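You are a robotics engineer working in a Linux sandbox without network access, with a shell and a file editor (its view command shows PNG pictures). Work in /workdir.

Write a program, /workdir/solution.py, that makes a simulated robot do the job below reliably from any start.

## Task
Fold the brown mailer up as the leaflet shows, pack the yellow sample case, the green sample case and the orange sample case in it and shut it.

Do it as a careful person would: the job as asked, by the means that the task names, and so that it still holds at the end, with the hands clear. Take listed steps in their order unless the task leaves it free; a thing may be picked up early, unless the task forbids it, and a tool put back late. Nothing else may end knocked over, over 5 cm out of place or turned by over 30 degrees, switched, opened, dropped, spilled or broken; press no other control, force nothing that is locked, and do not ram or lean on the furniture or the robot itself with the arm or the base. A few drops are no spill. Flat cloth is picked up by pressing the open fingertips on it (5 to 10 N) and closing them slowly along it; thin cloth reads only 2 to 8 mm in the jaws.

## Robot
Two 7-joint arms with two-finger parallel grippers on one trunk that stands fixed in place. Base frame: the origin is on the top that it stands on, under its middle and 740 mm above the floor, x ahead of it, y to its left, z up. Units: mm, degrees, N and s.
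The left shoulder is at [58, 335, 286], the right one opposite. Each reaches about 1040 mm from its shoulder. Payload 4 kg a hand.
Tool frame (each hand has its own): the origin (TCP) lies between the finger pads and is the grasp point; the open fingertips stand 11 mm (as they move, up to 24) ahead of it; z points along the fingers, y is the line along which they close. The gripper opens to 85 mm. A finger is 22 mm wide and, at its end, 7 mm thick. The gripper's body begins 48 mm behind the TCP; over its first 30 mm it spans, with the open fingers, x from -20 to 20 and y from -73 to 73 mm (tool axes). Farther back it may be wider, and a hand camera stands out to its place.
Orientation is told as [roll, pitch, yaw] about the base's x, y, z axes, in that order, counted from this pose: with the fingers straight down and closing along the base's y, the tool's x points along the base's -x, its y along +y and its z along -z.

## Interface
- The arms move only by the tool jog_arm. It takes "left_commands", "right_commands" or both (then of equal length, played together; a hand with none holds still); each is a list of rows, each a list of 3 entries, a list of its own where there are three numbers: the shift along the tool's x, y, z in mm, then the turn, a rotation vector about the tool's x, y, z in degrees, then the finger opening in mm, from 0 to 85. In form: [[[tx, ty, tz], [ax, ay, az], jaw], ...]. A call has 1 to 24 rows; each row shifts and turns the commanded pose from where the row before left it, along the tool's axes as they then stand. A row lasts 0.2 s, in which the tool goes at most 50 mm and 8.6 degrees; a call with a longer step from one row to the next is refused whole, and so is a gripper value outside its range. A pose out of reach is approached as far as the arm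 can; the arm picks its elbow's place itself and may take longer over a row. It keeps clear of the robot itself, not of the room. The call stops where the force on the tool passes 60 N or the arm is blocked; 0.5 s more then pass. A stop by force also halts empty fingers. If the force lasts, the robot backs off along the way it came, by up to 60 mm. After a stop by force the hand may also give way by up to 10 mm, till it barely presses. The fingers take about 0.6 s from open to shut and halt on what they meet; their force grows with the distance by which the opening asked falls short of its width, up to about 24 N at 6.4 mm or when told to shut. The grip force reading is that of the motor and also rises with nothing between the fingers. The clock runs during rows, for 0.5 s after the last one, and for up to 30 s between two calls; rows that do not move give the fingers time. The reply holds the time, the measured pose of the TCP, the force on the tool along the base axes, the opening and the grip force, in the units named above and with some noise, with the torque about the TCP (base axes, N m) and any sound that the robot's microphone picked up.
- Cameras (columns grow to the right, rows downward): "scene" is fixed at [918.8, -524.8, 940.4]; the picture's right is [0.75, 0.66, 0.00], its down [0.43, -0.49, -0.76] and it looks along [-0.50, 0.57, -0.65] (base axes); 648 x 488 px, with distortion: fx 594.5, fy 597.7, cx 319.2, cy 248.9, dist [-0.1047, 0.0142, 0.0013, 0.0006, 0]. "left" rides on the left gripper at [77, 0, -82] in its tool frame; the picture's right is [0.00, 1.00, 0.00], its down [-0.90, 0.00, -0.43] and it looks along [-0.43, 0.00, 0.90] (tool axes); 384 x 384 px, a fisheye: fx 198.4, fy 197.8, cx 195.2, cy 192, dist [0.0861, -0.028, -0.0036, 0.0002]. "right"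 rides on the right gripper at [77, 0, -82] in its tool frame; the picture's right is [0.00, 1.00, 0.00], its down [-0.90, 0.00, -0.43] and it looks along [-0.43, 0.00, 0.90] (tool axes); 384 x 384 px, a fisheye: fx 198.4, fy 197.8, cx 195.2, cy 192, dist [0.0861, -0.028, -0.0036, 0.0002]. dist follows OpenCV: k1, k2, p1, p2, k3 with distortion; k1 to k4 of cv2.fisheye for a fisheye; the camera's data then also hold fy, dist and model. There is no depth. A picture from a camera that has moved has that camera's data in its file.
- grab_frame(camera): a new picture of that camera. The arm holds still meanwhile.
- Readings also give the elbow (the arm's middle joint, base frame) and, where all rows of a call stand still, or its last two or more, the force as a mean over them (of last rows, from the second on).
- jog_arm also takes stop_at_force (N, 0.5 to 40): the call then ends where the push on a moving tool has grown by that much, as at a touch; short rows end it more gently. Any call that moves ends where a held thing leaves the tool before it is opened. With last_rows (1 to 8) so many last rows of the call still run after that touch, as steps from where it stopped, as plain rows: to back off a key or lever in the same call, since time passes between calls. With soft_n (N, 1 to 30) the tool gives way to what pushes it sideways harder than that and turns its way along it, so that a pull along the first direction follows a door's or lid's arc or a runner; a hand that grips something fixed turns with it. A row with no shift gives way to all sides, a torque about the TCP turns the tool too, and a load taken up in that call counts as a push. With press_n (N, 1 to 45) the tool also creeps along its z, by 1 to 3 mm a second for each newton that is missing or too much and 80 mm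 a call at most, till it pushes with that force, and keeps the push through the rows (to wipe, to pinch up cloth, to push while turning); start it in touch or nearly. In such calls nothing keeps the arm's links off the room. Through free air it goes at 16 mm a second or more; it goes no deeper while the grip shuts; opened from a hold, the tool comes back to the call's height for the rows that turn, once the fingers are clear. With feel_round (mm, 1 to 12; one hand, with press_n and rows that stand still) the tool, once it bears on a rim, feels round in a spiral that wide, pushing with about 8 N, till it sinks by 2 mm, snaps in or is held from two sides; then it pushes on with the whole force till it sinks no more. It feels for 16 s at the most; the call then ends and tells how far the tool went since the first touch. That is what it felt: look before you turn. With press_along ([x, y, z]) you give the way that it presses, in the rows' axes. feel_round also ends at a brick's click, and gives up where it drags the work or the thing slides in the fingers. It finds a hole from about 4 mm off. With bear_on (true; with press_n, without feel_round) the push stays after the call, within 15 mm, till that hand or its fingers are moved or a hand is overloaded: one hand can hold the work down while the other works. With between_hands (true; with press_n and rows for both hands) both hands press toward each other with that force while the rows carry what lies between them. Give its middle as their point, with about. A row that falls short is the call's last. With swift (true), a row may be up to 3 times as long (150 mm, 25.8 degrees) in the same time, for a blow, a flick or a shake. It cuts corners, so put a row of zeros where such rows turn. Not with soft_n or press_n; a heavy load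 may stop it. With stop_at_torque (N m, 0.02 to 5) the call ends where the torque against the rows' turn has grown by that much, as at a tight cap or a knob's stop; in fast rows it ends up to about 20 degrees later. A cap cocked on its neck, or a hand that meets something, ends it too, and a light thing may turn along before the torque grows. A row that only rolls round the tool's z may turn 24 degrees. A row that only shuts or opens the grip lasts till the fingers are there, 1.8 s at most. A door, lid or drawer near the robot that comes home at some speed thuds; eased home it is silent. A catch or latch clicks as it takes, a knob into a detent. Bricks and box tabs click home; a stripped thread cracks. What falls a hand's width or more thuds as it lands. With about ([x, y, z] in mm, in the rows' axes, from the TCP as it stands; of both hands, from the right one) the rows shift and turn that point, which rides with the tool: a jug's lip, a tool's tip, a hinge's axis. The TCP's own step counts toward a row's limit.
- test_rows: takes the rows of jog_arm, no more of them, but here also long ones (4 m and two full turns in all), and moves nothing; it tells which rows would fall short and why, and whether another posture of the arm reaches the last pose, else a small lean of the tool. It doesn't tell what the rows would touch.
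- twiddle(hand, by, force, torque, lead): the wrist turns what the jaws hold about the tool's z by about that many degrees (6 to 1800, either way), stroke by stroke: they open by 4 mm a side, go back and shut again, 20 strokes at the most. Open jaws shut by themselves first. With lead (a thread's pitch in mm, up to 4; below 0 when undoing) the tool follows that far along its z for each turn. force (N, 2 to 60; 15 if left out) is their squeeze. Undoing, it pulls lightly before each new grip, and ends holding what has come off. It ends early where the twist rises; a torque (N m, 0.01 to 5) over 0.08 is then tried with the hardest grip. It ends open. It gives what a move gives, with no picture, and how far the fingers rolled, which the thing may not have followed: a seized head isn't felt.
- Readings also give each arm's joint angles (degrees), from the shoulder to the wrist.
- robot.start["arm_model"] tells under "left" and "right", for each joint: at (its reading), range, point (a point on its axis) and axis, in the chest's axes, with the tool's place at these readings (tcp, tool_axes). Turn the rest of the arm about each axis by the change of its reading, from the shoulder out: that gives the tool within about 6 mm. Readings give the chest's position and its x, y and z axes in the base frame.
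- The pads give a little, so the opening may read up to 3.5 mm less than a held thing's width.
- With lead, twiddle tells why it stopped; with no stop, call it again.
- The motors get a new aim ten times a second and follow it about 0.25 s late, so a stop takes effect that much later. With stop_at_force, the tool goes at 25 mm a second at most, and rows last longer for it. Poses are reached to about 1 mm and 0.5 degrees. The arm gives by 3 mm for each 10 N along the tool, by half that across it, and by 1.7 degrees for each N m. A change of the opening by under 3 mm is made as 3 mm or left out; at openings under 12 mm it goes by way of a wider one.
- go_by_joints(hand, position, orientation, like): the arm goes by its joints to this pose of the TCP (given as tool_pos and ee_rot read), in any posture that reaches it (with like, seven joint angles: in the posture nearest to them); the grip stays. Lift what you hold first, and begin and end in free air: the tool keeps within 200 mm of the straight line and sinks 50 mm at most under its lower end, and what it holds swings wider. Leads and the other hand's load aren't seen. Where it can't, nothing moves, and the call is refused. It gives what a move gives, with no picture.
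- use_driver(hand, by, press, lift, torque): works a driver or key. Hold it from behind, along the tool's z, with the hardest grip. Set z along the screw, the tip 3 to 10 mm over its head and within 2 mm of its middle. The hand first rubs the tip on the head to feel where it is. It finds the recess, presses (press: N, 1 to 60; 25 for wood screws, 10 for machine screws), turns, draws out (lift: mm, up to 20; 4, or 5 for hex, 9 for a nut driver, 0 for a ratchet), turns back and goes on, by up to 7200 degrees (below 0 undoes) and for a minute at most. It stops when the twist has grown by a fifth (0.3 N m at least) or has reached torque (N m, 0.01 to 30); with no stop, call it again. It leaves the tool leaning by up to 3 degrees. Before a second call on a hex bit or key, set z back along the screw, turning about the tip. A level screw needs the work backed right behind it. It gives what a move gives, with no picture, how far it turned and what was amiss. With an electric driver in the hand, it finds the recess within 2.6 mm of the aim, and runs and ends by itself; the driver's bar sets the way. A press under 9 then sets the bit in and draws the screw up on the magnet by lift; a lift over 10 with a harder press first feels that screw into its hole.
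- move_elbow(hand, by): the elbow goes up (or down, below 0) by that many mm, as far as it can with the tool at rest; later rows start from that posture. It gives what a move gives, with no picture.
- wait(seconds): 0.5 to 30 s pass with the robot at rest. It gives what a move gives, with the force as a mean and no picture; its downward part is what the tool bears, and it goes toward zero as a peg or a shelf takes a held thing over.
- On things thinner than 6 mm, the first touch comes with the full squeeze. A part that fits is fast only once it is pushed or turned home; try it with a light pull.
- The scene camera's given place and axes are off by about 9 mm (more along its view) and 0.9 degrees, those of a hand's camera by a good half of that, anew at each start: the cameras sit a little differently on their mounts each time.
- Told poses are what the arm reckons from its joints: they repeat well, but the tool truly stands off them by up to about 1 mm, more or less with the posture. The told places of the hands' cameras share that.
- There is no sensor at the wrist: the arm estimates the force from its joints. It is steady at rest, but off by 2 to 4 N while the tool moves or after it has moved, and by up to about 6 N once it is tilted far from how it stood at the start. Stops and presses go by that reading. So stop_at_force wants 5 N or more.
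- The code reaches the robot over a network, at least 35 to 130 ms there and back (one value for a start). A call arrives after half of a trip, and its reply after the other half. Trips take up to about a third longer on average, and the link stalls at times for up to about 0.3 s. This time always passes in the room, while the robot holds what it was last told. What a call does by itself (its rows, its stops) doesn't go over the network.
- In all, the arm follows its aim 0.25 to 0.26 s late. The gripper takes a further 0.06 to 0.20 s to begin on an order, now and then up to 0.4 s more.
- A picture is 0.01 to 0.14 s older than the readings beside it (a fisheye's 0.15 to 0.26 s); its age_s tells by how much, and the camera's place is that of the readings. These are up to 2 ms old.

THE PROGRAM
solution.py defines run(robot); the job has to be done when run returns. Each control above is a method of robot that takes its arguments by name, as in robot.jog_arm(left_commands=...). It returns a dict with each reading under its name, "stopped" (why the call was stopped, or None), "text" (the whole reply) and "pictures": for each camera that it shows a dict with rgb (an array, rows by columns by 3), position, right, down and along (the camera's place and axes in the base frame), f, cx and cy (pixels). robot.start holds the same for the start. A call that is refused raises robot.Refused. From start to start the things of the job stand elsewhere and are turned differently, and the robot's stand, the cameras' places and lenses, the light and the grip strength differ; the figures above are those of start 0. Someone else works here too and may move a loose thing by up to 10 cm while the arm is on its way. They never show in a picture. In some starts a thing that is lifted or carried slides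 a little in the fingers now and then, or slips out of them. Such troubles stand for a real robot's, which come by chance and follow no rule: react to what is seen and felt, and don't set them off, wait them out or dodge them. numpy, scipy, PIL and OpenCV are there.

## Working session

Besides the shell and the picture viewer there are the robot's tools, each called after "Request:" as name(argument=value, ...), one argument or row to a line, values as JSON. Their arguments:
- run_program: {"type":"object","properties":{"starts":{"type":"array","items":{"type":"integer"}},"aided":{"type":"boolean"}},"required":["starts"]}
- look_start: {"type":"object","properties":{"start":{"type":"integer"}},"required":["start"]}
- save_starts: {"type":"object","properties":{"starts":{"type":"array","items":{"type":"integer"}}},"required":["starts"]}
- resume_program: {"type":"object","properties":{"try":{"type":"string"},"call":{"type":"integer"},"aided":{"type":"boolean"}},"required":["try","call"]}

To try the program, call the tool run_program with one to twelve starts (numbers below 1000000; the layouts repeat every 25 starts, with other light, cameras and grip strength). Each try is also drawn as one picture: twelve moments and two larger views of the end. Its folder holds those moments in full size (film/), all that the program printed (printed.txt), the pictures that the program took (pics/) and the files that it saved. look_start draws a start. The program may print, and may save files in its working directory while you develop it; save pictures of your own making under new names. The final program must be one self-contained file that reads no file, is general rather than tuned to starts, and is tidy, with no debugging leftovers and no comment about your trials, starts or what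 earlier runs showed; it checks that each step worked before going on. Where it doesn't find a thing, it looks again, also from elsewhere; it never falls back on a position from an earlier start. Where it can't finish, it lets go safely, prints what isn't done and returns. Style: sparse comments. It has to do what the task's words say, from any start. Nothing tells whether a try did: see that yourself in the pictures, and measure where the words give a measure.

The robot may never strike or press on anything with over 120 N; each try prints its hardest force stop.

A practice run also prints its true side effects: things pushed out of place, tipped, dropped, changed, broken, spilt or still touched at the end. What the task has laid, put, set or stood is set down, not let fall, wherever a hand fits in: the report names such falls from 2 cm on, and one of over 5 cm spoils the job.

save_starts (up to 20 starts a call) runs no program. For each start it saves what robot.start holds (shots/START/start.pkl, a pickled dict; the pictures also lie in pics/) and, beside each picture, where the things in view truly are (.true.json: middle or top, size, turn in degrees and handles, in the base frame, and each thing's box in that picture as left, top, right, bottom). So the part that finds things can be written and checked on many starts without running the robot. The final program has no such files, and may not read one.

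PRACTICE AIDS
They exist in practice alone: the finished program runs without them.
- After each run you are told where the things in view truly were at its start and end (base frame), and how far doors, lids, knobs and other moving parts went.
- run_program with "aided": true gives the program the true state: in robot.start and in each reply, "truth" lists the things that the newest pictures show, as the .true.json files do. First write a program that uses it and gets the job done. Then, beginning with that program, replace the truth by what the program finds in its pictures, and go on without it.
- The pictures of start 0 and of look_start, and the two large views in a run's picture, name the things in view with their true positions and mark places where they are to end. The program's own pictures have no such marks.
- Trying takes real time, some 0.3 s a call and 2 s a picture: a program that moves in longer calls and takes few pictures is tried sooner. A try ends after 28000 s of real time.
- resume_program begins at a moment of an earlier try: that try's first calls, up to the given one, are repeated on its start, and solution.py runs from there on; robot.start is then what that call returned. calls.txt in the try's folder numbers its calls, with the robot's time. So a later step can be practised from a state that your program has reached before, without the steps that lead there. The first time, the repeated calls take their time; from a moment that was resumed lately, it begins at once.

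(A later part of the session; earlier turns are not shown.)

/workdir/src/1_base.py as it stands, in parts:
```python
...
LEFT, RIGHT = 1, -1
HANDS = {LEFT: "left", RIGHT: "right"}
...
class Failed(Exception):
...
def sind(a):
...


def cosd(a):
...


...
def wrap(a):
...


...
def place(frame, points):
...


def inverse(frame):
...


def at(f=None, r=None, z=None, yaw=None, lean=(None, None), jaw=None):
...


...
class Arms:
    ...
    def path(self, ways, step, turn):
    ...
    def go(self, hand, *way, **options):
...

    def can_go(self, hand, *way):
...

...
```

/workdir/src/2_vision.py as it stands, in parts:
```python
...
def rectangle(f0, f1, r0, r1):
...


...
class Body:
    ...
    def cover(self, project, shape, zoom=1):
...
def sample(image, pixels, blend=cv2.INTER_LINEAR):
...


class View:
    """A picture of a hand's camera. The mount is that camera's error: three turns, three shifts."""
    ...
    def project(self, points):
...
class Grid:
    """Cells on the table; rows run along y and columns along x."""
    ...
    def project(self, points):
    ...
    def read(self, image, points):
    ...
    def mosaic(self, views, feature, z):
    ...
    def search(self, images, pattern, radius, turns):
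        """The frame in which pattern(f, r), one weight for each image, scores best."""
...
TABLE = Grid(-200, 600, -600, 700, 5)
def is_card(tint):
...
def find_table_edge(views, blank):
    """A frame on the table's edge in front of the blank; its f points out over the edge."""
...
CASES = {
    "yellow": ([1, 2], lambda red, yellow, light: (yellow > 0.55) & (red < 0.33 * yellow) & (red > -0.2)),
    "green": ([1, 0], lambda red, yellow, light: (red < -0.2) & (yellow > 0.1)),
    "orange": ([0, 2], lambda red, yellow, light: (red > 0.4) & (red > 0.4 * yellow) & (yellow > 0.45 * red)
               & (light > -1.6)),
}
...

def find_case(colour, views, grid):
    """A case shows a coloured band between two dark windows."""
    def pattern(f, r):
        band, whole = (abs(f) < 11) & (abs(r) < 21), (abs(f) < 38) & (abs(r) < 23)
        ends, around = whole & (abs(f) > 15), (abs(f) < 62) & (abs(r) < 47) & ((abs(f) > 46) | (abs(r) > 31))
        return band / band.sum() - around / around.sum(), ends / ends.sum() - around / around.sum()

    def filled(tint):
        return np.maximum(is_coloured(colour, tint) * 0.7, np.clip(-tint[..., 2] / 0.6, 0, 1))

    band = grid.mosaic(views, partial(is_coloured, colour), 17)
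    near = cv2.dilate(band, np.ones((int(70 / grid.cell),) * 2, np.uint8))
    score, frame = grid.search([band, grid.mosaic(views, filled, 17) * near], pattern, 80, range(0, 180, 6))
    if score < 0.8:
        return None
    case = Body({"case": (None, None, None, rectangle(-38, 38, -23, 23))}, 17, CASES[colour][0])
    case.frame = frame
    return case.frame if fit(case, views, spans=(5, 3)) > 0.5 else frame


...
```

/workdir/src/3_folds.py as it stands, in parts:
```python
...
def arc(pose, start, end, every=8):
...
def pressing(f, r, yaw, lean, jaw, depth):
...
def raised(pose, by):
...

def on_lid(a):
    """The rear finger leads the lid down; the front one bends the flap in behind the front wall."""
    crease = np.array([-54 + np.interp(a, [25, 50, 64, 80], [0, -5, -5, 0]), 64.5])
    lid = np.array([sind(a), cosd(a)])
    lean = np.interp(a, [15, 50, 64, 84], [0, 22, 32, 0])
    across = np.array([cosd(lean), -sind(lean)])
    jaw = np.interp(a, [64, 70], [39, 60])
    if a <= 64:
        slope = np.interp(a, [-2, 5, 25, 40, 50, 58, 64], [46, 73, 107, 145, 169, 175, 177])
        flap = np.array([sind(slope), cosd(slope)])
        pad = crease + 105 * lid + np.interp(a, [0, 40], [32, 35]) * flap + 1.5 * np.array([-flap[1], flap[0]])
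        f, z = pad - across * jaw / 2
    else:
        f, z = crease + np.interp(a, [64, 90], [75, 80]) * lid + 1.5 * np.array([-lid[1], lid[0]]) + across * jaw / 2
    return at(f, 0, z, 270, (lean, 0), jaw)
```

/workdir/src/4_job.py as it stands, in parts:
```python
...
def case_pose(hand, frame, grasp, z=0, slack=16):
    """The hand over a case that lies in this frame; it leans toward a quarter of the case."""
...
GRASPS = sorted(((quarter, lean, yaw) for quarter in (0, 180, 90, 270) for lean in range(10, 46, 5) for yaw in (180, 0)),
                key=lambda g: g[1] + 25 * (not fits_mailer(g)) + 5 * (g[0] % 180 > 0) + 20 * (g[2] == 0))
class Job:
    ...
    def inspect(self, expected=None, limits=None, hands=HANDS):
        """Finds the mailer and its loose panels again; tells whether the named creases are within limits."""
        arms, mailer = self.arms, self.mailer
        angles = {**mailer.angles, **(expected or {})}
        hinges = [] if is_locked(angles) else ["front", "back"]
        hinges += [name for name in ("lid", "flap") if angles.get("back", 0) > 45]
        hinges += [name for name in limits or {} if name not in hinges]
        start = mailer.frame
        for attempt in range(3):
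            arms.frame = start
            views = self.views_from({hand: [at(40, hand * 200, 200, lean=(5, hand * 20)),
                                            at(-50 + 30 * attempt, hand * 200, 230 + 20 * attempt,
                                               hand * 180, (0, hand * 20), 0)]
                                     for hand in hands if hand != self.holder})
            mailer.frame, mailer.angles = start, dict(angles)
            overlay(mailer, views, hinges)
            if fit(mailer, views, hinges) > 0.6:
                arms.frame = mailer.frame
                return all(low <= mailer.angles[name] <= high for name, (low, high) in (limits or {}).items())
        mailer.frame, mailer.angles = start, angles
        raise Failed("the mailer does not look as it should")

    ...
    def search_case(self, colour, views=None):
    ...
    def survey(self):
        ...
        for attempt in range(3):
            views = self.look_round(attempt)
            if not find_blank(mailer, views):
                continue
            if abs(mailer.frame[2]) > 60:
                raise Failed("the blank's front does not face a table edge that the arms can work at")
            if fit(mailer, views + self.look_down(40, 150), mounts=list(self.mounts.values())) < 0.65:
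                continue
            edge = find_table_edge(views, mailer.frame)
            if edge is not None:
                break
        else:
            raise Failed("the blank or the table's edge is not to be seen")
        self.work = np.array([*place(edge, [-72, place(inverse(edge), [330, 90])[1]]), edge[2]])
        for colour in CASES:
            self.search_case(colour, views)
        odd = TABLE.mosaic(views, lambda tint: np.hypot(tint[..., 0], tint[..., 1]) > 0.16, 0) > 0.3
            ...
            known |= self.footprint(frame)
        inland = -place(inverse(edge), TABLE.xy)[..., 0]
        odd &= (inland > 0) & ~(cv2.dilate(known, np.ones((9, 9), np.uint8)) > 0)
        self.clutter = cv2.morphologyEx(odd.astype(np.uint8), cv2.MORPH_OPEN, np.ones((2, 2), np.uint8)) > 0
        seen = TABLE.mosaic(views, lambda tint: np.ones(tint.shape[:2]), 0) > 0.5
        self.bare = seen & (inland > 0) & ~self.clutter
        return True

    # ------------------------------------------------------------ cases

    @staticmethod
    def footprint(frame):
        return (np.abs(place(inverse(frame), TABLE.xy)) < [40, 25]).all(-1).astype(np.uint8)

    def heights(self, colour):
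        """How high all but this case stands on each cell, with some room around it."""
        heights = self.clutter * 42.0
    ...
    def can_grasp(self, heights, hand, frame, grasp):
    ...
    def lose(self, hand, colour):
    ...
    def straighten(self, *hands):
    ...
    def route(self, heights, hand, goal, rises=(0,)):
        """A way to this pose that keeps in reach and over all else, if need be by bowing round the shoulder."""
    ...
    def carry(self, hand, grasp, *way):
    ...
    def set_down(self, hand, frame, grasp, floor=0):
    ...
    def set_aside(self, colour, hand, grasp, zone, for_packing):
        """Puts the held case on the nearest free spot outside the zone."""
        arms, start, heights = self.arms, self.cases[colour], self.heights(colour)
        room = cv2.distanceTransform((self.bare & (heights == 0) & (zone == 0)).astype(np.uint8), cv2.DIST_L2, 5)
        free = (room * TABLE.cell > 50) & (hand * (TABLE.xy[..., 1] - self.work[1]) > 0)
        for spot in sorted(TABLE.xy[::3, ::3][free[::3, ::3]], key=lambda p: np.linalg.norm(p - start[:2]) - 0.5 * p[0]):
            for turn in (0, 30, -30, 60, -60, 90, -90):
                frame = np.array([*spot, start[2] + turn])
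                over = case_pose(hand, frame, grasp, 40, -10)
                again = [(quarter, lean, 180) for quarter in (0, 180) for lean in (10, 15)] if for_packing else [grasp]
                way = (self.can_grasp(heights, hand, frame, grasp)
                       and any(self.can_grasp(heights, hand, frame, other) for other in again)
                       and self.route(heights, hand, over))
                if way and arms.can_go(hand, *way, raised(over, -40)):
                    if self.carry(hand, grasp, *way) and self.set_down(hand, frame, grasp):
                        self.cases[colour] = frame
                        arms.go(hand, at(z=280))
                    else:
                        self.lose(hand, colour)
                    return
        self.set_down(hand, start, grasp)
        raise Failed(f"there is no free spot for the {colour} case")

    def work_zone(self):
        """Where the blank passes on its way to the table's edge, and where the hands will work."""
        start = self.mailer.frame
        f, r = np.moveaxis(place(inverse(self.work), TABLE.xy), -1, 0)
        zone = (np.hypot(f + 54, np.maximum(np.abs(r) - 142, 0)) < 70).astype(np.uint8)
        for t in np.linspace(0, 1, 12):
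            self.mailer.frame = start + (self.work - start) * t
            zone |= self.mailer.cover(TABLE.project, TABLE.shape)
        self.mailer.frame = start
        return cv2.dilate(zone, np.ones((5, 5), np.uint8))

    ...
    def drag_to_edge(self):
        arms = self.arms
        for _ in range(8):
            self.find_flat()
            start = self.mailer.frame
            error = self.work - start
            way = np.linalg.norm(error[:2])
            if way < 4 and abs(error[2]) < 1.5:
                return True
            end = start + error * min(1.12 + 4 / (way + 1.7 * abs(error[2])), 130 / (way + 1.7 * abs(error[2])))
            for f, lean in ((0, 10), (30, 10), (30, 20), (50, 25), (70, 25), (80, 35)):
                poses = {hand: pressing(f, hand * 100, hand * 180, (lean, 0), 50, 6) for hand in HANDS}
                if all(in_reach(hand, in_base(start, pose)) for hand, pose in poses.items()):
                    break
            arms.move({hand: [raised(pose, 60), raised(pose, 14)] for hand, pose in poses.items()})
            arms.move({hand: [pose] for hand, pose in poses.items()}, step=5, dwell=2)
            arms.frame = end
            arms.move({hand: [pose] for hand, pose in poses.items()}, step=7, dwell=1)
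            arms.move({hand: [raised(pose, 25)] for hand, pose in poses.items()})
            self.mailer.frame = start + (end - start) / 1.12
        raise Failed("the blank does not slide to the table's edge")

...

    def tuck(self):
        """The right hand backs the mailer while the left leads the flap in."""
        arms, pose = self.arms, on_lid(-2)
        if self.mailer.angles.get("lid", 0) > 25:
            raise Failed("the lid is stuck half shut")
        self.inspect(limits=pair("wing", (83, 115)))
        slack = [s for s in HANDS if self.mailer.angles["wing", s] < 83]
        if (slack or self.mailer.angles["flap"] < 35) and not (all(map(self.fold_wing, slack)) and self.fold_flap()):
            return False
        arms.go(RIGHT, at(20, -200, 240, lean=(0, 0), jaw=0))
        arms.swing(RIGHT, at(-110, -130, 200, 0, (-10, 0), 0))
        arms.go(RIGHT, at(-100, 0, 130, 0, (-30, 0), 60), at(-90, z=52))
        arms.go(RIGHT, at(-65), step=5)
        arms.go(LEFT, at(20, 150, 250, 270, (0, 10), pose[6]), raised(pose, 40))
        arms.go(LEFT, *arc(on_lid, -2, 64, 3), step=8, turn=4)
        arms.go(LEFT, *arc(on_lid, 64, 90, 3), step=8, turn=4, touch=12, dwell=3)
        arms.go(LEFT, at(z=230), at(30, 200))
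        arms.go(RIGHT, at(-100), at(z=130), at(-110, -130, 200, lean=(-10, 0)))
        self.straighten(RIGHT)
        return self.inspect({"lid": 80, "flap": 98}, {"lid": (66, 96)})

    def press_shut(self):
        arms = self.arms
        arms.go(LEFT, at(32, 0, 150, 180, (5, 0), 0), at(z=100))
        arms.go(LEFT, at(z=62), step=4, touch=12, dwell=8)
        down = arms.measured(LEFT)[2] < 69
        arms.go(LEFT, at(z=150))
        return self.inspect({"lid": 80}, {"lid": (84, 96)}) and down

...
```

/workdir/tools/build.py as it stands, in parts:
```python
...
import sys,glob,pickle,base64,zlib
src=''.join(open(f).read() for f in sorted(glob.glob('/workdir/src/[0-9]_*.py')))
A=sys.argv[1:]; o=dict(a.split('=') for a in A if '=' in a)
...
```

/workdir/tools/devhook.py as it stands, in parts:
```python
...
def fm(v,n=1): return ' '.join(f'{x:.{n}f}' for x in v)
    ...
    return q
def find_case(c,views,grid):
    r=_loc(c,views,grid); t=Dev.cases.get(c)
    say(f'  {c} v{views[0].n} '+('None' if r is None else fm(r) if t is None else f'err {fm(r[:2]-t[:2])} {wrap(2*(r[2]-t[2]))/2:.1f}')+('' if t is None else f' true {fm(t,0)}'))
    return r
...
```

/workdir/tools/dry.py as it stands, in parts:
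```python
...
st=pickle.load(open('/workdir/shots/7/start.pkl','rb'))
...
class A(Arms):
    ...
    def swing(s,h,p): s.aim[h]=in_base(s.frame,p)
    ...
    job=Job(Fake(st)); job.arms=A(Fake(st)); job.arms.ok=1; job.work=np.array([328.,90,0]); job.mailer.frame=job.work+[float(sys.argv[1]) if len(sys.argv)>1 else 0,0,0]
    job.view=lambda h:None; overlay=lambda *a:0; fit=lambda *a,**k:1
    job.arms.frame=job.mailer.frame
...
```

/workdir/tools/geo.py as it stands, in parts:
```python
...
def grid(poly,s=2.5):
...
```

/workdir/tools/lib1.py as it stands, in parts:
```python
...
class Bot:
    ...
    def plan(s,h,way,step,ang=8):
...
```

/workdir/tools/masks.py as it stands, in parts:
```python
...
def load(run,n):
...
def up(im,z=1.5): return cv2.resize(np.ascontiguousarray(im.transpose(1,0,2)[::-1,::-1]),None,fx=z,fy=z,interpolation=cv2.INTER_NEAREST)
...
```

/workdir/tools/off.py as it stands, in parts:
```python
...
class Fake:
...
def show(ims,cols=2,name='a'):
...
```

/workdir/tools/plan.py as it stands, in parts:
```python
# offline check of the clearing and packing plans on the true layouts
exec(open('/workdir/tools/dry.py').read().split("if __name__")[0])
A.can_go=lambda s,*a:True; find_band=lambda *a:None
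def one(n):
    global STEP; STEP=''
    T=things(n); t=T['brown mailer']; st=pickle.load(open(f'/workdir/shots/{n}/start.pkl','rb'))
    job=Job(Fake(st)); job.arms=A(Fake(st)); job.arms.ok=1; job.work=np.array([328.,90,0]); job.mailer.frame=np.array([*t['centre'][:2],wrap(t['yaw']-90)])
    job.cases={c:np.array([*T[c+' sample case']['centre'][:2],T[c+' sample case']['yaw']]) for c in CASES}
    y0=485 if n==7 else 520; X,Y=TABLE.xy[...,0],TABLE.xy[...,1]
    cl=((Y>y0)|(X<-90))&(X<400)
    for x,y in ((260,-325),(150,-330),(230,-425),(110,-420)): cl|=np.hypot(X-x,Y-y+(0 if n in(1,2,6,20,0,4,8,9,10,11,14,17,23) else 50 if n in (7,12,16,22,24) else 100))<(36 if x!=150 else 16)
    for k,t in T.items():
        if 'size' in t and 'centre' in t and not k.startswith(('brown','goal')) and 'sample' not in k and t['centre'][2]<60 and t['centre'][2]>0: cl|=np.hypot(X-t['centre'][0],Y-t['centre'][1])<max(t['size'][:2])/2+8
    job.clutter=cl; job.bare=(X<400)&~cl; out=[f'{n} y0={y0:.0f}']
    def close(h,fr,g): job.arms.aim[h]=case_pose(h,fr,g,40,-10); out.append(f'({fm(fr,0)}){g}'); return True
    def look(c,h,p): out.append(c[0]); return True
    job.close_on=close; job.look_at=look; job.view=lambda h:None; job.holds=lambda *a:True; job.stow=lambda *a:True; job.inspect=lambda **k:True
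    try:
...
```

```bash
cd /workdir; cat > tools/sub.py <<'E'
def sub(f,a,b,n=1):
    s=open(f).read(); assert s.count(a)>=1,(f,a); assert n is None or s.count(a)==n,(f,a,s.count(a)); open(f,'w').write(s.replace(a,b))
def between(f,a,b,new):
    s=open(f).read(); i=s.index(a); j=s.index(b,i) if b else len(s); open(f,'w').write(s[:i]+new+s[j:])
B,V,F,J=['/workdir/src/'+n for n in ('1_base.py','2_vision.py','3_folds.py','4_job.py')]
E
python3 - <<'E'
exec(open('/workdir/tools/sub.py').read())
between(V,"def find_table_edge(","CASES = {",'''def find_table_edge(views, origin, turns, distances, stretch):
    """A frame on the sharpest line beside the card, with f away from the origin, and its score."""
    images = []
    for view in views:
        free = view.clear * (1 - cv2.dilate(is_card(view.tint).astype(np.uint8), np.ones((5, 5), np.uint8)))
        images.append(np.dstack([view.tint * [1, 0, 0.3], free]).astype(np.float32))

    def best(turns, distances):
        found = []
        lines = np.stack(np.meshgrid(distances, stretch, [0]), -1)[:, :, 0]
        kernel = np.zeros((1, 1 + 2 * int(9 / (distances[1] - distances[0]))))
        kernel[0] = np.sign(np.arange(kernel.size) - kernel.size // 2) * 2 / kernel.size
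        for turn in turns:
            total, count = 0, 40
            for view, image in zip(views, images):
                strip = sample(image, view.project(place([*origin[:2], turn], lines)))
                free = cv2.erode(strip[..., 3], np.ones(kernel.shape, np.uint8)) > 0.99
                step = cv2.filter2D(strip[..., :3], -1, kernel)
                total, count = total + np.sum(np.tanh(np.linalg.norm(step, axis=2) / 0.15) * free, 0), count + free.sum(0)
            score = total / count
            found.append((score.max(), turn, distances[score.argmax()]))
        return max(found)

    _, turn, distance = best(origin[2] + np.array(turns, float), np.array(distances, float))
    score, turn, distance = best(turn + np.arange(-1.2, 1.3, 0.15), distance + np.arange(-24, 24, 1.0))
    return np.array([*place([*origin[:2], turn], [distance, 0]), wrap(turn)]), score


''')
E
cat > tools/edge.py <<'E'
exec(open('/workdir/tools/masks.py').read().split("if __name__")[0])
import os
for d in sorted(glob.glob('/workdir/runs/04[4-9]_start*')):
    if not os.path.exists(d+'/dev.pkl'): continue
    r,n=d.split('/')[-1].split('_start')
    try: _,st,vs=load(int(r),int(n))
    except Exception: continue
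    o=f'{r} {n} L{int(n)%25}'
    for s in HANDS:
        e,q=find_table_edge(vs,st['work'],[90*s],range(150,620,3),s*np.arange(-60,150,3)); o+=f' | {fm(e,0)} {q:.2f}'
    print(o)
E
python3 tools/edge.py
```

```text
046 7 L7 | 328 472 90 0.57 | 325 -377 -90 0.22
047 0 L0 | 326 524 90 0.52 | 316 -428 -91 0.19
047 14 L14 | 326 526 91 0.37 | 336 -357 -89 0.23
047 15 L15 | 326 423 90 0.46 | 337 -445 -89 0.20
047 5 L5 | 328 423 90 0.51 | 340 -443 -89 0.19
048 25 L0 | 323 524 91 0.51 | 337 -360 -89 0.21
048 26 L1 | 326 524 90 0.41 | 321 -327 -91 0.23
048 33 L8 | 321 525 91 0.43 | 335 -355 -89 0.22
048 39 L14 | 334 523 89 0.52 | 322 -135 -92 0.22
048 40 L15 | 328 424 90 0.56 | 333 -479 -89 0.19
048 49 L24 | 328 474 90 0.52 | 332 -387 -89 0.20
049 26 L1 | 324 524 90 0.41 | 336 -324 -89 0.23
049 53 L3 | 331 424 89 0.53 | 337 -445 -89 0.19
049 56 L6 | 319 525 91 0.26 | 324 -319 -90 0.21
049 60 L10 | 328 523 90 0.51 | 338 -356 -89 0.20
049 62 L12 | 330 472 90 0.56 | 324 -363 -90 0.21
049 63 L13 | 328 424 90 0.55 | 318 -289 -91 0.22
049 65 L15 | 329 423 90 0.57 | 332 -444 -89 0.20
049 67 L17 | 329 523 90 0.52 | 332 -360 -89 0.22
049 68 L18 | 322 426 91 0.54 | 328 -480 -90 0.19
049 69 L19 | 327 425 90 0.55 | 337 -434 -89 0.20
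049 70 L20 | 326 523 90 0.54 | 322 -179 -91 0.30
049 73 L23 | 325 524 90 0.45 | 332 -358 -89 0.19
```

```bash
cd /workdir; python3 - <<'E'
exec(open('/workdir/tools/sub.py').read())
sub(V,"""                total, count = total + np.sum(np.tanh(np.linalg.norm(step, axis=2) / 0.15) * free, 0), count + free.sum(0)
            score = total / count
""","""                step *= (free / (np.linalg.norm(step, axis=2) + 0.06))[..., None]
                total, count = total + np.linalg.norm(step.sum(0), axis=1), count + free.sum(0)
            score = total / count
""")
s=open('/workdir/tools/edge.py').read().replace("    print(o)","    e,q=find_table_edge(vs,st['rest'][2],range(-45,45),range(40,330,3),np.arange(-400,400,8)); print(o,'| front',fm(e),f'{q:.2f}',fm(place(inverse(st['work']),e[:2])[:1]))")
open('/workdir/tools/edge.py','w').write(s)
E
python3 tools/edge.py
```

```text
046 7 L7 | 331 472 89 0.52 | 326 -426 -90 0.15 | front 398.5 93.0 -0.3 0.55 71.0
047 0 L0 | 332 523 90 0.49 | 316 -430 -91 0.17 | front 400.5 155.9 -0.1 0.54 72.0
047 14 L14 | 330 525 90 0.41 | 324 -134 -91 0.15 | front 402.2 140.3 -0.2 0.38 72.0
047 15 L15 | 332 422 89 0.47 | 321 -212 -91 0.17 | front 399.7 8.5 0.1 0.35 72.0
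047 5 L5 | 329 423 90 0.52 | 341 -475 -89 0.13 | front 400.8 21.5 0.2 0.47 72.0
048 25 L0 | 329 523 90 0.50 | 325 -367 -90 0.15 | front 399.5 156.4 0.1 0.49 72.0
048 26 L1 | 336 523 89 0.39 | 335 -367 -89 0.16 | front 398.9 90.5 0.2 0.31 71.0
048 33 L8 | 330 524 90 0.43 | 323 -369 -91 0.14 | front 399.6 107.7 0.3 0.41 72.0
048 39 L14 | 335 523 89 0.52 | 331 -160 -89 0.15 | front 400.6 139.1 -0.6 0.49 72.0
048 40 L15 | 331 423 89 0.54 | 322 -211 -91 0.15 | front 398.4 9.5 -0.0 0.47 71.0
048 49 L24 | 332 473 89 0.51 | 315 -479 -91 0.14 | front 399.5 83.3 -0.2 0.45 72.0
049 26 L1 | 337 523 89 0.40 | 337 -367 -89 0.16 | front 398.8 90.4 0.2 0.32 71.0
049 53 L3 | 332 424 89 0.53 | 314 -481 -91 0.12 | front 399.7 -8.3 -0.4 0.50 72.0
049 56 L6 | 327 524 90 0.26 | 337 -368 -89 0.13 | front 402.3 79.6 -0.8 0.30 75.0
049 60 L10 | 330 523 90 0.50 | 327 -367 -90 0.16 | front 400.5 176.0 0.0 0.53 72.0
049 62 L12 | 332 472 89 0.53 | 336 -362 -89 0.16 | front 398.6 9.6 0.2 0.49 71.0
049 63 L13 | 331 423 89 0.52 | 319 -248 -91 0.19 | front 398.9 12.0 0.0 0.53 72.0
049 65 L15 | 333 422 89 0.54 | 321 -211 -91 0.17 | front 398.8 8.9 -0.0 0.51 72.0
049 67 L17 | 330 523 90 0.51 | 318 -370 -91 0.17 | front 399.5 148.2 -0.2 0.49 72.0
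049 68 L18 | 330 424 89 0.51 | 331 -363 -90 0.15 | front 399.5 45.3 0.2 0.48 72.0
049 69 L19 | 328 425 90 0.52 | 339 -476 -89 0.12 | front 400.8 35.5 0.1 0.56 73.0
049 70 L20 | 331 522 89 0.52 | 326 -193 -90 0.17 | front 399.4 108.6 0.1 0.51 72.0
049 73 L23 | 336 523 89 0.43 | 336 -363 -89 0.16 | front 399.4 137.3 -0.1 0.29 71.0
```

```bash
cd /workdir; sed -i 's/view.tint \* \[1, 0, 0.3\]/view.tint * [1, 0.6, 0.3]/' src/2_vision.py; python3 tools/edge.py | awk '{print $2,$6,$7,$8,$13,"F",$16,$18,$19}' | paste - - ; python3 tools/masks.py 49/56 49/26
```

```text
7 472 89 0.53 0.15 F 398.5 -0.3 0.55	0 523 90 0.49 0.17 F 400.5 -0.1 0.54
14 525 90 0.41 0.16 F 402.2 -0.2 0.38	15 422 89 0.47 0.17 F 399.7 0.1 0.35
5 423 90 0.52 0.13 F 400.8 0.2 0.47	25 523 90 0.50 0.15 F 399.5 0.1 0.49
26 523 89 0.39 0.16 F 398.9 0.2 0.33	33 524 90 0.43 0.14 F 399.6 0.3 0.42
39 523 89 0.52 0.15 F 400.6 -0.6 0.49	40 423 89 0.54 0.15 F 398.4 -0.0 0.47
49 473 89 0.51 0.14 F 399.5 -0.2 0.45	26 523 89 0.40 0.16 F 398.8 0.2 0.33
53 424 89 0.53 0.12 F 399.7 -0.4 0.50	56 524 90 0.27 0.13 F 402.3 -0.8 0.30
60 523 90 0.50 0.16 F 400.5 0.0 0.53	62 472 89 0.53 0.16 F 398.6 0.2 0.49
63 423 89 0.52 0.19 F 398.9 0.0 0.53	65 422 89 0.54 0.17 F 398.8 -0.0 0.51
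67 523 90 0.51 0.17 F 399.5 -0.2 0.49	68 424 89 0.51 0.15 F 399.5 0.2 0.48
69 425 90 0.52 0.13 F 400.8 0.1 0.56	70 522 89 0.52 0.17 F 399.4 0.1 0.51
73 523 89 0.43 0.16 F 399.4 -0.1 0.31	
```

View /workdir/view/a.png

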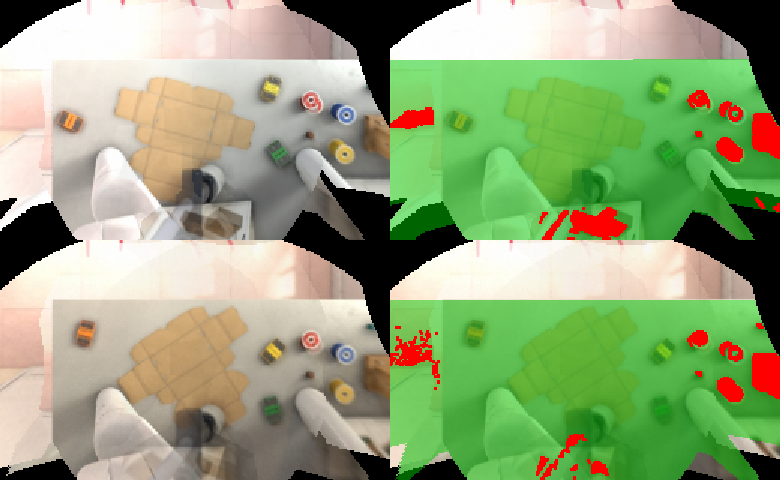

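```bash
cd /workdir; sed -i 's/view.tint \* \[1, 0.6, 0.3\]/view.tint * [1, 0, 0.6]/' src/2_vision.py; python3 tools/edge.py | awk '{print $2,$6,$7,$8,$13,"F",$16,$18,$19}' | paste - - -
```

```text
7 472 89 0.53 0.19 F 398.5 -0.3 0.52	0 523 89 0.51 0.21 F 400.5 -0.1 0.51	14 525 89 0.46 0.17 F 401.2 -0.4 0.36
15 423 89 0.48 0.24 F 399.7 0.1 0.34	5 423 89 0.52 0.15 F 400.8 0.2 0.45	25 524 89 0.51 0.18 F 398.5 -0.0 0.45
26 523 89 0.46 0.15 F 398.9 0.1 0.34	33 524 89 0.48 0.17 F 399.6 0.3 0.40	39 524 89 0.53 0.18 F 400.6 -0.6 0.49
40 423 89 0.54 0.21 F 398.4 -0.0 0.47	49 473 89 0.51 0.18 F 399.5 -0.2 0.48	26 523 89 0.46 0.15 F 398.8 0.1 0.35
53 424 89 0.53 0.15 F 399.7 -0.4 0.50	56 525 91 0.32 0.17 F 402.3 -1.1 0.30	60 523 89 0.53 0.19 F 400.5 -0.1 0.53
62 472 89 0.52 0.18 F 398.6 0.2 0.49	63 424 89 0.52 0.27 F 398.9 0.0 0.49	65 422 89 0.54 0.22 F 398.8 -0.2 0.51
67 523 89 0.53 0.18 F 399.5 -0.2 0.52	68 424 89 0.51 0.21 F 400.5 0.2 0.44	69 425 89 0.51 0.14 F 400.8 0.2 0.53
70 522 89 0.52 0.20 F 399.4 0.1 0.52	73 523 89 0.48 0.19 F 399.4 -0.2 0.35	
```

```bash
cd /workdir; sed -i 's/view.tint \* \[1, 0, 0.6\]/view.tint * [1, 0, 0.4]/' src/2_vision.py; python3 - <<'E'
exec(open('/workdir/tools/sub.py').read())
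between(J,"            edge = find_table_edge(views, mailer.frame)","    # ------------------------------------------------------------ cases",'''            edge, score = find_table_edge(views, mailer.frame, range(-45, 45), range(40, 330, 3), range(-400, 400, 8))
            if score > 0.2:
                break
        else:
            raise Failed("the blank or the table's edge is not to be seen")
        self.work = np.array([*place(edge, [-72, place(inverse(edge), [330, 90])[1]]), edge[2]])
        for colour in CASES:
            self.search_case(colour, views)
        self.map_table(views, edge)
        return True

    def map_table(self, views, front):
        """Marks the cells of the table that are bare, and those on which other things stand."""
        sides = [find_table_edge(views, self.work, [90 * s], range(150, 620, 3), s * np.arange(-60, 150, 3)) for s in HANDS]
        enough = max(0.2, 0.6 * max(score for _, score in sides))
        table = TABLE.mosaic(views, lambda tint: np.ones(tint.shape[:2]), 0) > 0.5
        for edge in [front] + [edge for edge, score in sides if score > enough]:
            table &= place(inverse(edge), TABLE.xy)[..., 0] < -5
        known = self.mailer.cover(TABLE.project, TABLE.shape)
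        for frame in self.cases.values():
            known |= self.footprint(frame)
        odd = TABLE.mosaic(views, lambda tint: np.hypot(tint[..., 0], tint[..., 1]) > 0.16, 0) > 0.3
        odd &= table & (cv2.dilate(known, np.ones((9, 9), np.uint8)) == 0)
        self.clutter = cv2.morphologyEx(odd.astype(np.uint8), cv2.MORPH_OPEN, np.ones((2, 2), np.uint8)) > 0
        self.bare = table & ~self.clutter

''')
between(J,"        room = cv2.distanceTransform(","    def work_zone",'''        room = cv2.distanceTransform((self.bare & (heights == 0) & (zone == 0)).astype(np.uint8), cv2.DIST_L2, 5)
        distance = np.linalg.norm(TABLE.xy - start[:2], axis=-1)
        free = (room * TABLE.cell > 35) & (distance < 300) & (hand * (TABLE.xy[..., 1] - self.work[1]) > 0)
        free[1::2] = free[:, 1::2] = False
        spots = TABLE.xy[free][np.argsort((distance - 0.5 * TABLE.xy[..., 0])[free])]
        again = [(quarter, lean, 180) for quarter in (0, 180) for lean in (10, 15)] if for_packing else [grasp]
        for spot, turn in product(spots, sorted(range(-90, 91, 15), key=abs)):
            frame = np.array([*spot, start[2] + turn])
            over = case_pose(hand, frame, grasp, 40, -10)
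            way = (TABLE.read(room, place(frame, rectangle(-38, 38, -23, 23))).min() * TABLE.cell > 14
                   and self.can_grasp(heights, hand, frame, grasp)
                   and any(self.can_grasp(heights, hand, frame, other) for other in again)
                   and self.route(heights, hand, over))
            if way and arms.can_go(hand, *way, raised(over, -40)):
                if self.carry(hand, grasp, *way) and self.set_down(hand, frame, grasp):
                    self.cases[colour] = frame
                    arms.go(hand, at(z=280))
                else:
                    self.lose(hand, colour)
                return
        self.set_down(hand, start, grasp)
        raise Failed(f"there is no free spot for the {colour} case")

''')
sub(J,"""        hinges += [name for name in ("lid", "flap") if angles.get("back", 0) > 45]
""","""        hinges += ["lid"] * (angles.get("back", 0) > 45) + ["flap"] * ("flap" in angles)
""")
sub(J,"pressing(f, hand * 100, hand * 180, (lean, 0), 50, 6)","pressing(f, hand * 120, hand * 180, (lean, 0), 0, 6)")
between(F,"def on_lid(a):",None,'''def on_lid(a, slope=None):
    """The rear finger leads the lid down; the front one bends the flap in behind the front wall."""
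    crease = np.array([-54 + np.interp(a, [25, 50, 70, 86], [0, -5, -5, 0]), 64.5])
    lid = np.array([sind(a), cosd(a)])
    lean = np.interp(a, [15, 50, 64, 72, 78, 84], [0, 22, 32, 18, 11, 0])
    half_jaw = np.array([cosd(lean), -sind(lean)]) * 19.5
    if a <= 78:
        slope = slope or np.interp(a, [-2, 5, 25, 40, 50, 58, 64, 78], [46, 73, 107, 145, 169, 175, 177, 180])
        flap = np.array([sind(slope), cosd(slope)])
        down = np.interp(a, [0, 40, 64, 72, 78], [32, 35, 35, 22, 13])
        f, z = crease + 105 * lid + down * flap + 1.5 * np.array([-flap[1], flap[0]]) - half_jaw
    else:
        f, z = crease + np.interp(a, [78, 90], [66, 80]) * lid + 1.5 * np.array([-lid[1], lid[0]]) + half_jaw
    return at(f, 0, z, 270, (lean, 0), 39)
''')
between(J,"    def tuck(self):","    def press_shut",'''    def tuck(self):
        """The right hand backs the mailer while the left leads the flap in."""
        arms, angles = self.arms, self.mailer.angles
        if angles["lid"] > 66:
            return True
        if angles["lid"] > 25:
            way = arc(partial(on_lid, 48), 60, 164) + arc(on_lid, 50, 78, 2)
        else:
            way = arc(on_lid, -2, 64, 3) + arc(on_lid, 64, 78, 2)
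        arms.go(RIGHT, at(20, -200, 240, lean=(0, 0), jaw=0))
        arms.swing(RIGHT, at(-110, -130, 200, 0, (-10, 0), 0))
        arms.go(RIGHT, at(-100, 0, 130, 0, (-30, 0), 60), at(-90, z=52))
        arms.go(RIGHT, at(-65), step=5)
        arms.go(LEFT, at(20, 150, 250, 270, (0, 10), 39), raised(way[0], 40))
        arms.go(LEFT, *way, step=8, turn=4)
        arms.go(LEFT, *arc(on_lid, 78, 90, 2), step=8, turn=4, touch=12, dwell=3)
        arms.go(LEFT, at(z=230), at(30, 200))
        arms.go(RIGHT, at(-100), at(z=130), at(-110, -130, 200, lean=(-10, 0)))
        self.straighten(RIGHT)
        return self.inspect({"lid": 80, "flap": 98}, {"lid": (66, 96)})

''')
s=open('tools/dry.py').read().replace("overlay=lambda *a:0;","overlay=lambda m,v,h:[m.angles.setdefault(k,0) for k in h];"); open('tools/dry.py','w').write(s)
s=open('tools/plan.py').read().replace("y0=485 if n==7 else 520;","y0=419 if n in(3,5,13,15,18,19) else 468 if n in (7,12,16,22,24) else 519;").replace("cl=((Y>y0)|(X<-90))&(X<400)","cl=(X<-90)").replace("job.bare=(X<400)&~cl","job.bare=(X<395)&(Y<y0)&~cl"); open('tools/plan.py','w').write(s)
E
python3 tools/dry.py; python3 tools/plan.py 0 3 5 7 12 13 15 18 19 20 22 24 10 9 14| cut -c1-220; python3 - <<'E'
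exec(open('/workdir/tools/off.py').read())
for a in (60,64,68,72,76,78,78.01,80,84,87,90): print(a,fm(on_lid(a)))
d=pickle.load(open('/workdir/runs/049_start73/dev.pkl','rb')); st=pickle.loads(d['states'][11])
job=Job(Fake(pickle.load(open('/workdir/shots/7/start.pkl','rb'))))
for k in ('mounts','cases','work','bare','clutter'): setattr(job,k,st[k])
job.mailer.frame,job.mailer.angles=st['rest'][2:]
H=job.heights('yellow'); fr=np.array([304,-219,-104.])
print([g for g in GRASPS if job.can_grasp(H,RIGHT,fr,g)][:6])
E
grep -E "yellow v|test" runs/049_start73/log.txt | cut -c1-150
```

```text
(467, 1) loosen the back crea 165 35 30 180 45 0 0 d 555-703 j6 up 112 best 111
(482, 1) fold the front wall 165 35 30 180 45 0 0 d 483-703 j6 up 112 best 111
(590, -1) fold the right wing 0 -190 150 -270 16 -35 0 d 262-380 j6 up 58 best 47
(599, 1) bend the flap -54 131 230 90 0 75 44 d 256-348 j6 up 81 best 57
(600, 1) bend the flap -54 61 211 90 0 75 0 d 257-257 j6 up 74 best 28
(601, 1) bend the flap -13 61 165 171 24 88 0 d 257-392 j6 up 91 best 53
0 y0=519 y (159 -75 76)(0,10,180) o (317 378 -11)(0,10,180) | y (170 -120 106)(0,10,180) g (65 -137 -60)(90,20,180) g (100 -120 -90)(180,10,180) o (340 390 -11)(0,10,180)
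3 y0=419 | y (246 -316 -110)(180,25,180) g (94 -225 -66)(90,35,180) g (150 -180 -111)(180,15,180) o (174 334 27)(0,30,180)
5 y0=419 | y (300 -273 -11)(0,10,180) g (68 -224 120)(270,40,180) g (120 -170 75)(0,15,180) o (155 286 87)(180,40,180) o (190 190 87)(180,15,180)
7 y0=468 | y (79 -123 1)(0,25,180) g (149 -209 148)(270,20,180) g (180 -190 193)(180,15,180) o (297 413 151)(180,10,180)
12 y0=468 | y (246 -252 54)(0,15,180) g (23 -168 -62)(90,35,180) g (90 -160 -92)(180,15,180) o (179 393 128)(270,25,180) o (230 400 173)(180,15,180)
13 y0=419 o (326 311 -48)(0,10,180) | y (323 -291 141)(180,10,180) g (181 -290 -118)(180,30,180) o (340 370 -3)(0,10,180)
15 y0=419 o (240 292 -107)(90,15,180) | y (282 -253 -178)(180,10,180) g g g (83 -94 -20)(0,35,180) g (90 -90 -5)(0,15,180) o (320 370 -182)(180,10,180)
18 y0=419 o (326 329 -90)(0,10,180) | y (319 -342 -31)(0,10,180) g (45 -206 39)(0,35,180) g (90 -160 69)(0,15,180) o (340 370 0)(0,10,180)
19 y0=419 | y (180 -294 15)(0,25,180) g (68 -193 -164)(180,35,180) g (90 -160 -104)(180,15,180) o (191 365 26)(0,25,180)
20 y0=519 o (236 372 131)(180,25,180) | y (148 -203 30)(0,20,180) g (255 -175 -49)(0,10,180) o (250 390 176)(180,15,180)
22 y0=468 | y (207 -273 -35)(0,30,180) g (118 -183 -175)(180,30,180) o (173 348 93)(270,30,180) o (240 350 168)(180,15,180)
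24 y0=468 o (325 333 -153)(180,10,180) | y (226 -257 -42)(0,25,180) g (101 -221 -89)(180,30,180) o (340 370 -183)(180,10,180)
10 y0=519 y (220 -147 41)(0,10,180) | y (240 -180 -19)(0,10,180) g (67 -172 -61)(90,30,180) g (110 -160 -91)(180,15,180) o (240 465 148)(180,15,180)
9 y0=519 y (270 -182 123)(0,10,180) | y (270 -200 78)(0,10,180) g (109 -219 -23)(90,30,180) g (170 -190 -113)(180,15,180) o (198 424 -14)(0,25,180)
14 y0=519 g (335 -124 111)(0,10,180) | y y y (109 -178 -82)(180,20,180) g (340 -200 171)(0,10,180) o (221 451 124)(270,15,180) o (220 450 79)(0,15,180)
60 19.0 0.0 91.7 270.0 29.1 0.0 39.0
64 22.2 0.0 86.0 270.0 32.0 0.0 39.0
68 23.2 0.0 83.7 270.0 25.0 0.0 39.0
72 24.9 0.0 81.0 270.0 18.0 0.0 39.0
76 27.4 0.0 78.4 270.0 13.3 0.0 39.0
78 28.6 0.0 77.1 270.0 11.0 0.0 39.0
78.01 26.9 0.0 76.0 270.0 11.0 0.0 39.0
80 30.5 0.0 75.4 270.0 7.3 0.0 39.0
84 37.3 0.0 73.6 270.0 0.0 0.0 39.0
87 41.8 0.0 70.0 270.0 0.0 0.0 39.0
90 45.5 0.0 66.0 270.0 0.0 0.0 39.0
[(180, 10, 180), (180, 15, 180), (180, 20, 180), (180, 25, 180), (180, 30, 180), (90, 10, 180)]
  yellow v0 err 0.6 -0.9 -0.5 true 236 -192 -99 9 0
test 'every row is in reach'
  yellow v31 err 1.0 0.8 0.7 true 236 -192 -99 9 0
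  yellow v32 err -192.0 -181.0 44.0 true 304 -219 -104 9 0
```

```bash
cd /workdir; cat > tools/casetest.py <<'E'
exec(open('/workdir/tools/masks.py').read().split("if __name__")[0])
def views_of(run,n,i0,k=4):
    d=pickle.load(open(f'/workdir/runs/{run:03d}_start{n}/dev.pkl','rb'))
    st=pickle.loads(d['states'][1]); return [View(v['picture'],st['mounts'][v['hand']],v['own'],v['other']) for v in d['views'][i0:i0+k]],d['views'][i0]
E
python3 - <<'E'
exec(open('/workdir/tools/casetest.py').read())
vs,v0=views_of(49,73,32)
_s=Grid.search
def s(self,*a):
    r=_s(self,*a); print('score',r); return r
Grid.search=s
for g in (Grid(-100,480,-460,600,4),Grid(200,400,-320,-120,4)): print(find_case('yellow',vs,g))
G=Grid(0,420,-480,-100,1.25)
band=G.mosaic(vs,partial(is_coloured,'yellow'),17); dark=G.mosaic(vs,lambda t:np.clip(-t[...,2]/0.6,0,1),17)
rgb=np.dstack([G.mosaic(vs,lambda t,k=k:t[...,k],17) for k in range(3)])
g=lambda m:np.dstack([np.clip(m*255,0,255).astype(np.uint8)]*3)
ims=[cv2.resize(vs[i].picture['rgb'],(304,336)) for i in (1,3)]+[up(g(band),1),up(g(dark),1)]
show(ims,4)
E
```

```text
score (np.float32(1.0343533), array([ 112., -400.,  120.]))
[ 112. -400.  120.]
score (np.float32(0.9512379), array([ 296., -216.,   84.]))
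[ 305.05280083 -219.20480307   76.6904514 ]
```

View /workdir/view/a.png

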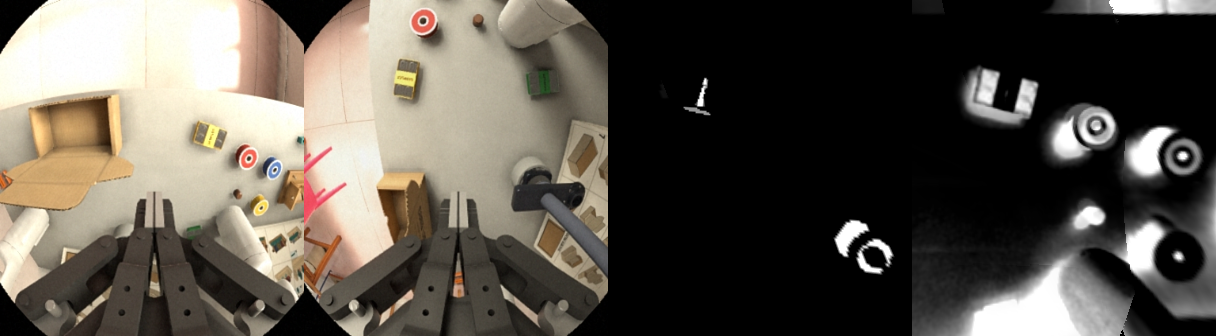

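```bash
cd /workdir; cat > tools/tints.py <<'E'
exec(open('/workdir/tools/casetest.py').read())
import os
S={c:[] for c in ['yellow','green','orange','card','win']}
for p in sorted(glob.glob('/workdir/runs/04[6-9]_start*/dev.pkl')):
    d=pickle.load(open(p,'rb'))
    if 1 not in d['states']: continue
    st=pickle.loads(d['states'][1])
    for i,v in enumerate(d['views']):
        if not (i<4 or (v['step'].startswith(('pack','move')) and v['own'][2]<130)): continue
        w=View(v['picture'],st['mounts'][v['hand']],v['own'],v['other'])
        def get(fr,fs,rs,z):
            pts=place(fr,np.stack(np.meshgrid(fs,rs,[z]),-1)[:,:,0])
            if np.linalg.norm(pts[0,0]-v['picture']['position'])>480: return
            px=w.project(pts)
            if not sample(w.clear,px,cv2.INTER_NEAREST).all(): return
            t=sample(w.tint,px).reshape(-1,3); return np.r_[np.median(t,0),int(p.split('start')[1].split('/')[0]),i]
        for c,t in v['cases'].items():
            if t[3]>10 or t[3]<0: continue
            for k,r in ((c,get(t[:3],np.arange(-8,9,2),np.arange(-18,19,3),17)),('win',get(t[:3],np.arange(18,32,2),np.arange(-15,16,3),17))):
                if r is not None: S[k].append(r)
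        if i<4:
            r=get(v['box'],np.arange(-40,40,8),np.arange(-80,80,8),3)
            if r is not None: S['card'].append(r)
for k,a in S.items():
    a=np.array(a); print(k,len(a))
    for n,x in (('red',a[:,0]),('yel',a[:,1]),('light',a[:,2]),('r/y',a[:,0]/a[:,1])): print('  ',n,fm(np.percentile(x,[0,2,10,50,90,98,100]),2))
a=np.array(S['yellow']); print(np.round(a[np.argsort(a[:,1])[:8]],2))
E
python3 tools/tints.py
```

```text
yellow 67
   red 0.00 0.01 0.05 0.13 0.20 0.23 0.25
   yel 0.49 0.58 0.70 1.01 1.50 1.55 1.58
   light -0.39 -0.09 0.03 0.20 0.28 0.41 0.54
   r/y 0.00 0.02 0.07 0.12 0.16 0.19 0.20
green 79
   red -0.84 -0.83 -0.80 -0.71 -0.50 -0.37 0.18
   yel 0.26 0.30 0.39 0.57 0.62 0.63 0.64
   light -0.93 -0.79 -0.44 -0.17 -0.04 0.03 0.20
   r/y -1.36 -1.34 -1.32 -1.27 -1.22 -1.13 0.64
orange 83
   red 0.35 0.43 0.48 0.62 0.67 0.68 0.69
   yel 0.33 0.43 0.66 0.90 1.09 1.17 1.20
   light -0.87 -0.78 -0.52 -0.30 -0.18 -0.10 -0.04
   r/y 0.53 0.55 0.59 0.67 0.83 1.06 1.44
card 26
   red 0.15 0.15 0.16 0.16 0.17 0.18 0.18
   yel 0.24 0.24 0.26 0.27 0.28 0.28 0.28
   light -0.30 -0.30 -0.27 -0.14 -0.04 -0.01 0.03
   r/y 0.58 0.58 0.58 0.60 0.65 0.66 0.67
win 232
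   red -0.09 -0.04 -0.01 0.02 0.07 0.20 0.30
   yel -0.02 -0.01 -0.00 0.01 0.05 0.10 0.14
   light -1.06 -0.94 -0.81 -0.66 -0.52 -0.41 -0.12
   r/y -56.74 -13.44 -2.59 1.12 6.81 23.92 179.45
[[1.0e-02 4.9e-01 2.2e-01 7.3e+01 3.1e+01]
 [3.0e-02 5.7e-01 2.4e-01 1.5e+01 3.0e+00]
 [0.0e+00 5.9e-01 2.7e-01 3.3e+01 3.2e+01]
 [3.0e-02 6.6e-01 2.3e-01 7.3e+01 3.0e+00]
 [2.0e-02 6.8e-01 1.6e-01 1.5e+01 1.0e+00]
 [5.0e-02 6.9e-01 2.2e-01 4.9e+01 3.0e+00]
 [6.0e-02 7.0e-01 2.3e-01 5.0e+00 3.0e+00]
 [9.0e-02 7.0e-01 5.4e-01 6.8e+01 3.0e+00]]
```

```bash
cd /workdir; python3 - <<'E'
exec(open('/workdir/tools/sub.py').read())
sub(V,"(yellow > 0.55) & (red < 0.33 * yellow)","(yellow > 0.36) & (red < 0.33 * yellow)")
between(V,"def find_case(","    if score < 0.8:",'''def find_case(colour, views, grid):
    """A case shows a coloured band between two dark windows."""
    def pattern(f, r):
        band, windows = (abs(f) < 11) & (abs(r) < 21), (abs(abs(f) - 26) < 10) & (abs(r) < 19)
        around = (abs(f) < 62) & (abs(r) < 47) & ((abs(f) > 46) | (abs(r) > 31))
        band, windows, around = (part / part.sum() for part in (band, windows, around))
        return band - around - windows / 2, windows - around / 2 - band / 2

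    def dark(tint):
        return np.clip(-tint[..., 2] / 0.5, 0, 1) * (np.hypot(tint[..., 0], tint[..., 1]) < 0.25)

    band = grid.mosaic(views, partial(is_coloured, colour), 17)
    near = cv2.dilate(band, np.ones((int(70 / grid.cell),) * 2, np.uint8))
    score, frame = grid.search([band, grid.mosaic(views, dark, 17) * near], pattern, 80, range(0, 180, 6))
''')
E
cat > tools/margin.py <<'E'
exec(open('/workdir/tools/casetest.py').read())
_s=Grid.search; R=[]
def s(self,images,*a):
    r=_s(self,images,*a)
    far=(np.linalg.norm(self.xy-TRUE[:2],axis=-1)>60).astype(np.float32)
    R[:]=[r[0],_s(self,[i*far for i in images],*a)[0],r[1]]; return r
Grid.search=s
def one(p):
    global TRUE
    d=pickle.load(open(p,'rb')); out=[]
    if 1 not in d['states']: return out
    st=pickle.loads(d['states'][1]); V=d['views']; n=p.split('/')[-2]
    mk=lambda vs:[View(v['picture'],st['mounts'][v['hand']],v['own'],v['other']) for v in vs]
    for i,v in enumerate(V):
        wide=abs(v['own'][0]-320)<1 and abs(v['own'][2]-260)<1 and v['hand']==LEFT and i+3<len(V)
        near=v['step'].startswith(('pack','move')) and v['own'][2]<125 and np.linalg.norm(v['own'][:2]-[330,90])>60
        for c,t in V[min(i+3*wide,len(V)-1)]['cases'].items():
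            if not 0<t[3]<10: continue
            if wide: vs,g=mk(V[i:i+4]),Grid(-100,480,-460,600,4)
            elif near and np.linalg.norm(t[:2]-v['own'][:2])<110: vs,g=mk([v]),Grid(t[0]-170,t[0]+170,t[1]-170,t[1]+170,2)
            else: continue
            TRUE=t; r=find_case(c,vs,g); r=R[2] if r is None else r
            out.append((n,i,c,'wide' if wide else 'near',R[0],R[1],np.linalg.norm(r[:2]-t[:2]),abs(wrap(2*(r[2]-t[2]))/2)))
    return out
from multiprocessing import Pool
A=sum(Pool(2).map(one,sorted(glob.glob(sys.argv[1] if len(sys.argv)>1 else '/workdir/runs/04[7-9]_start*/dev.pkl'))),[])
for k in('wide','near'):
  for c in CASES:
    a=np.array([x[4:] for x in A if x[2]==c and x[3]==k]); print(k,c,len(a),'score',fm(np.percentile(a[:,0],[0,10,50]),2),'false',fm(np.percentile(a[:,1],[50,90,100]),2),'err',fm(np.percentile(a[:,2],[50,90,100])),'turn',fm(np.percentile(a[:,3],[50,90,100])))
for x in A:
    if x[6]>4 or x[7]>4 or x[4]-x[5]<0.25: print(x[:4],fm(x[4:],2))
E
time python3 tools/margin.py
```

```text
wide yellow 27 score 1.52 1.63 1.72 false 0.82 0.93 1.04 err 1.6 2.5 4.9 turn 0.4 1.0 2.1
wide green 30 score 1.61 1.65 1.72 false 0.19 0.30 0.44 err 1.7 3.1 5.4 turn 0.4 0.9 1.5
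wide orange 30 score 1.15 1.58 1.68 false 0.05 0.16 0.25 err 1.4 2.4 4.5 turn 0.4 0.9 1.7
near yellow 25 score 1.54 1.59 1.70 false 0.12 0.47 1.28 err 1.4 2.4 3.2 turn 0.3 0.7 1.0
near green 40 score 1.51 1.71 1.82 false 0.15 0.26 0.39 err 1.5 3.1 4.0 turn 0.4 1.0 1.5
near orange 30 score 1.55 1.64 1.74 false 0.11 0.22 0.27 err 1.1 1.9 2.4 turn 0.3 0.9 1.4
('047_start14', 0, 'orange', 'wide') 1.74 0.07 4.46 1.27
('049_start62', 0, 'yellow', 'wide') 1.68 0.88 4.87 0.31
('049_start62', 0, 'green', 'wide') 1.67 0.41 5.40 0.93
('049_start62', 38, 'green', 'near') 1.75 0.31 4.03 0.40
real	2m53.425s
user	5m38.848s
sys	0m2.097s
```

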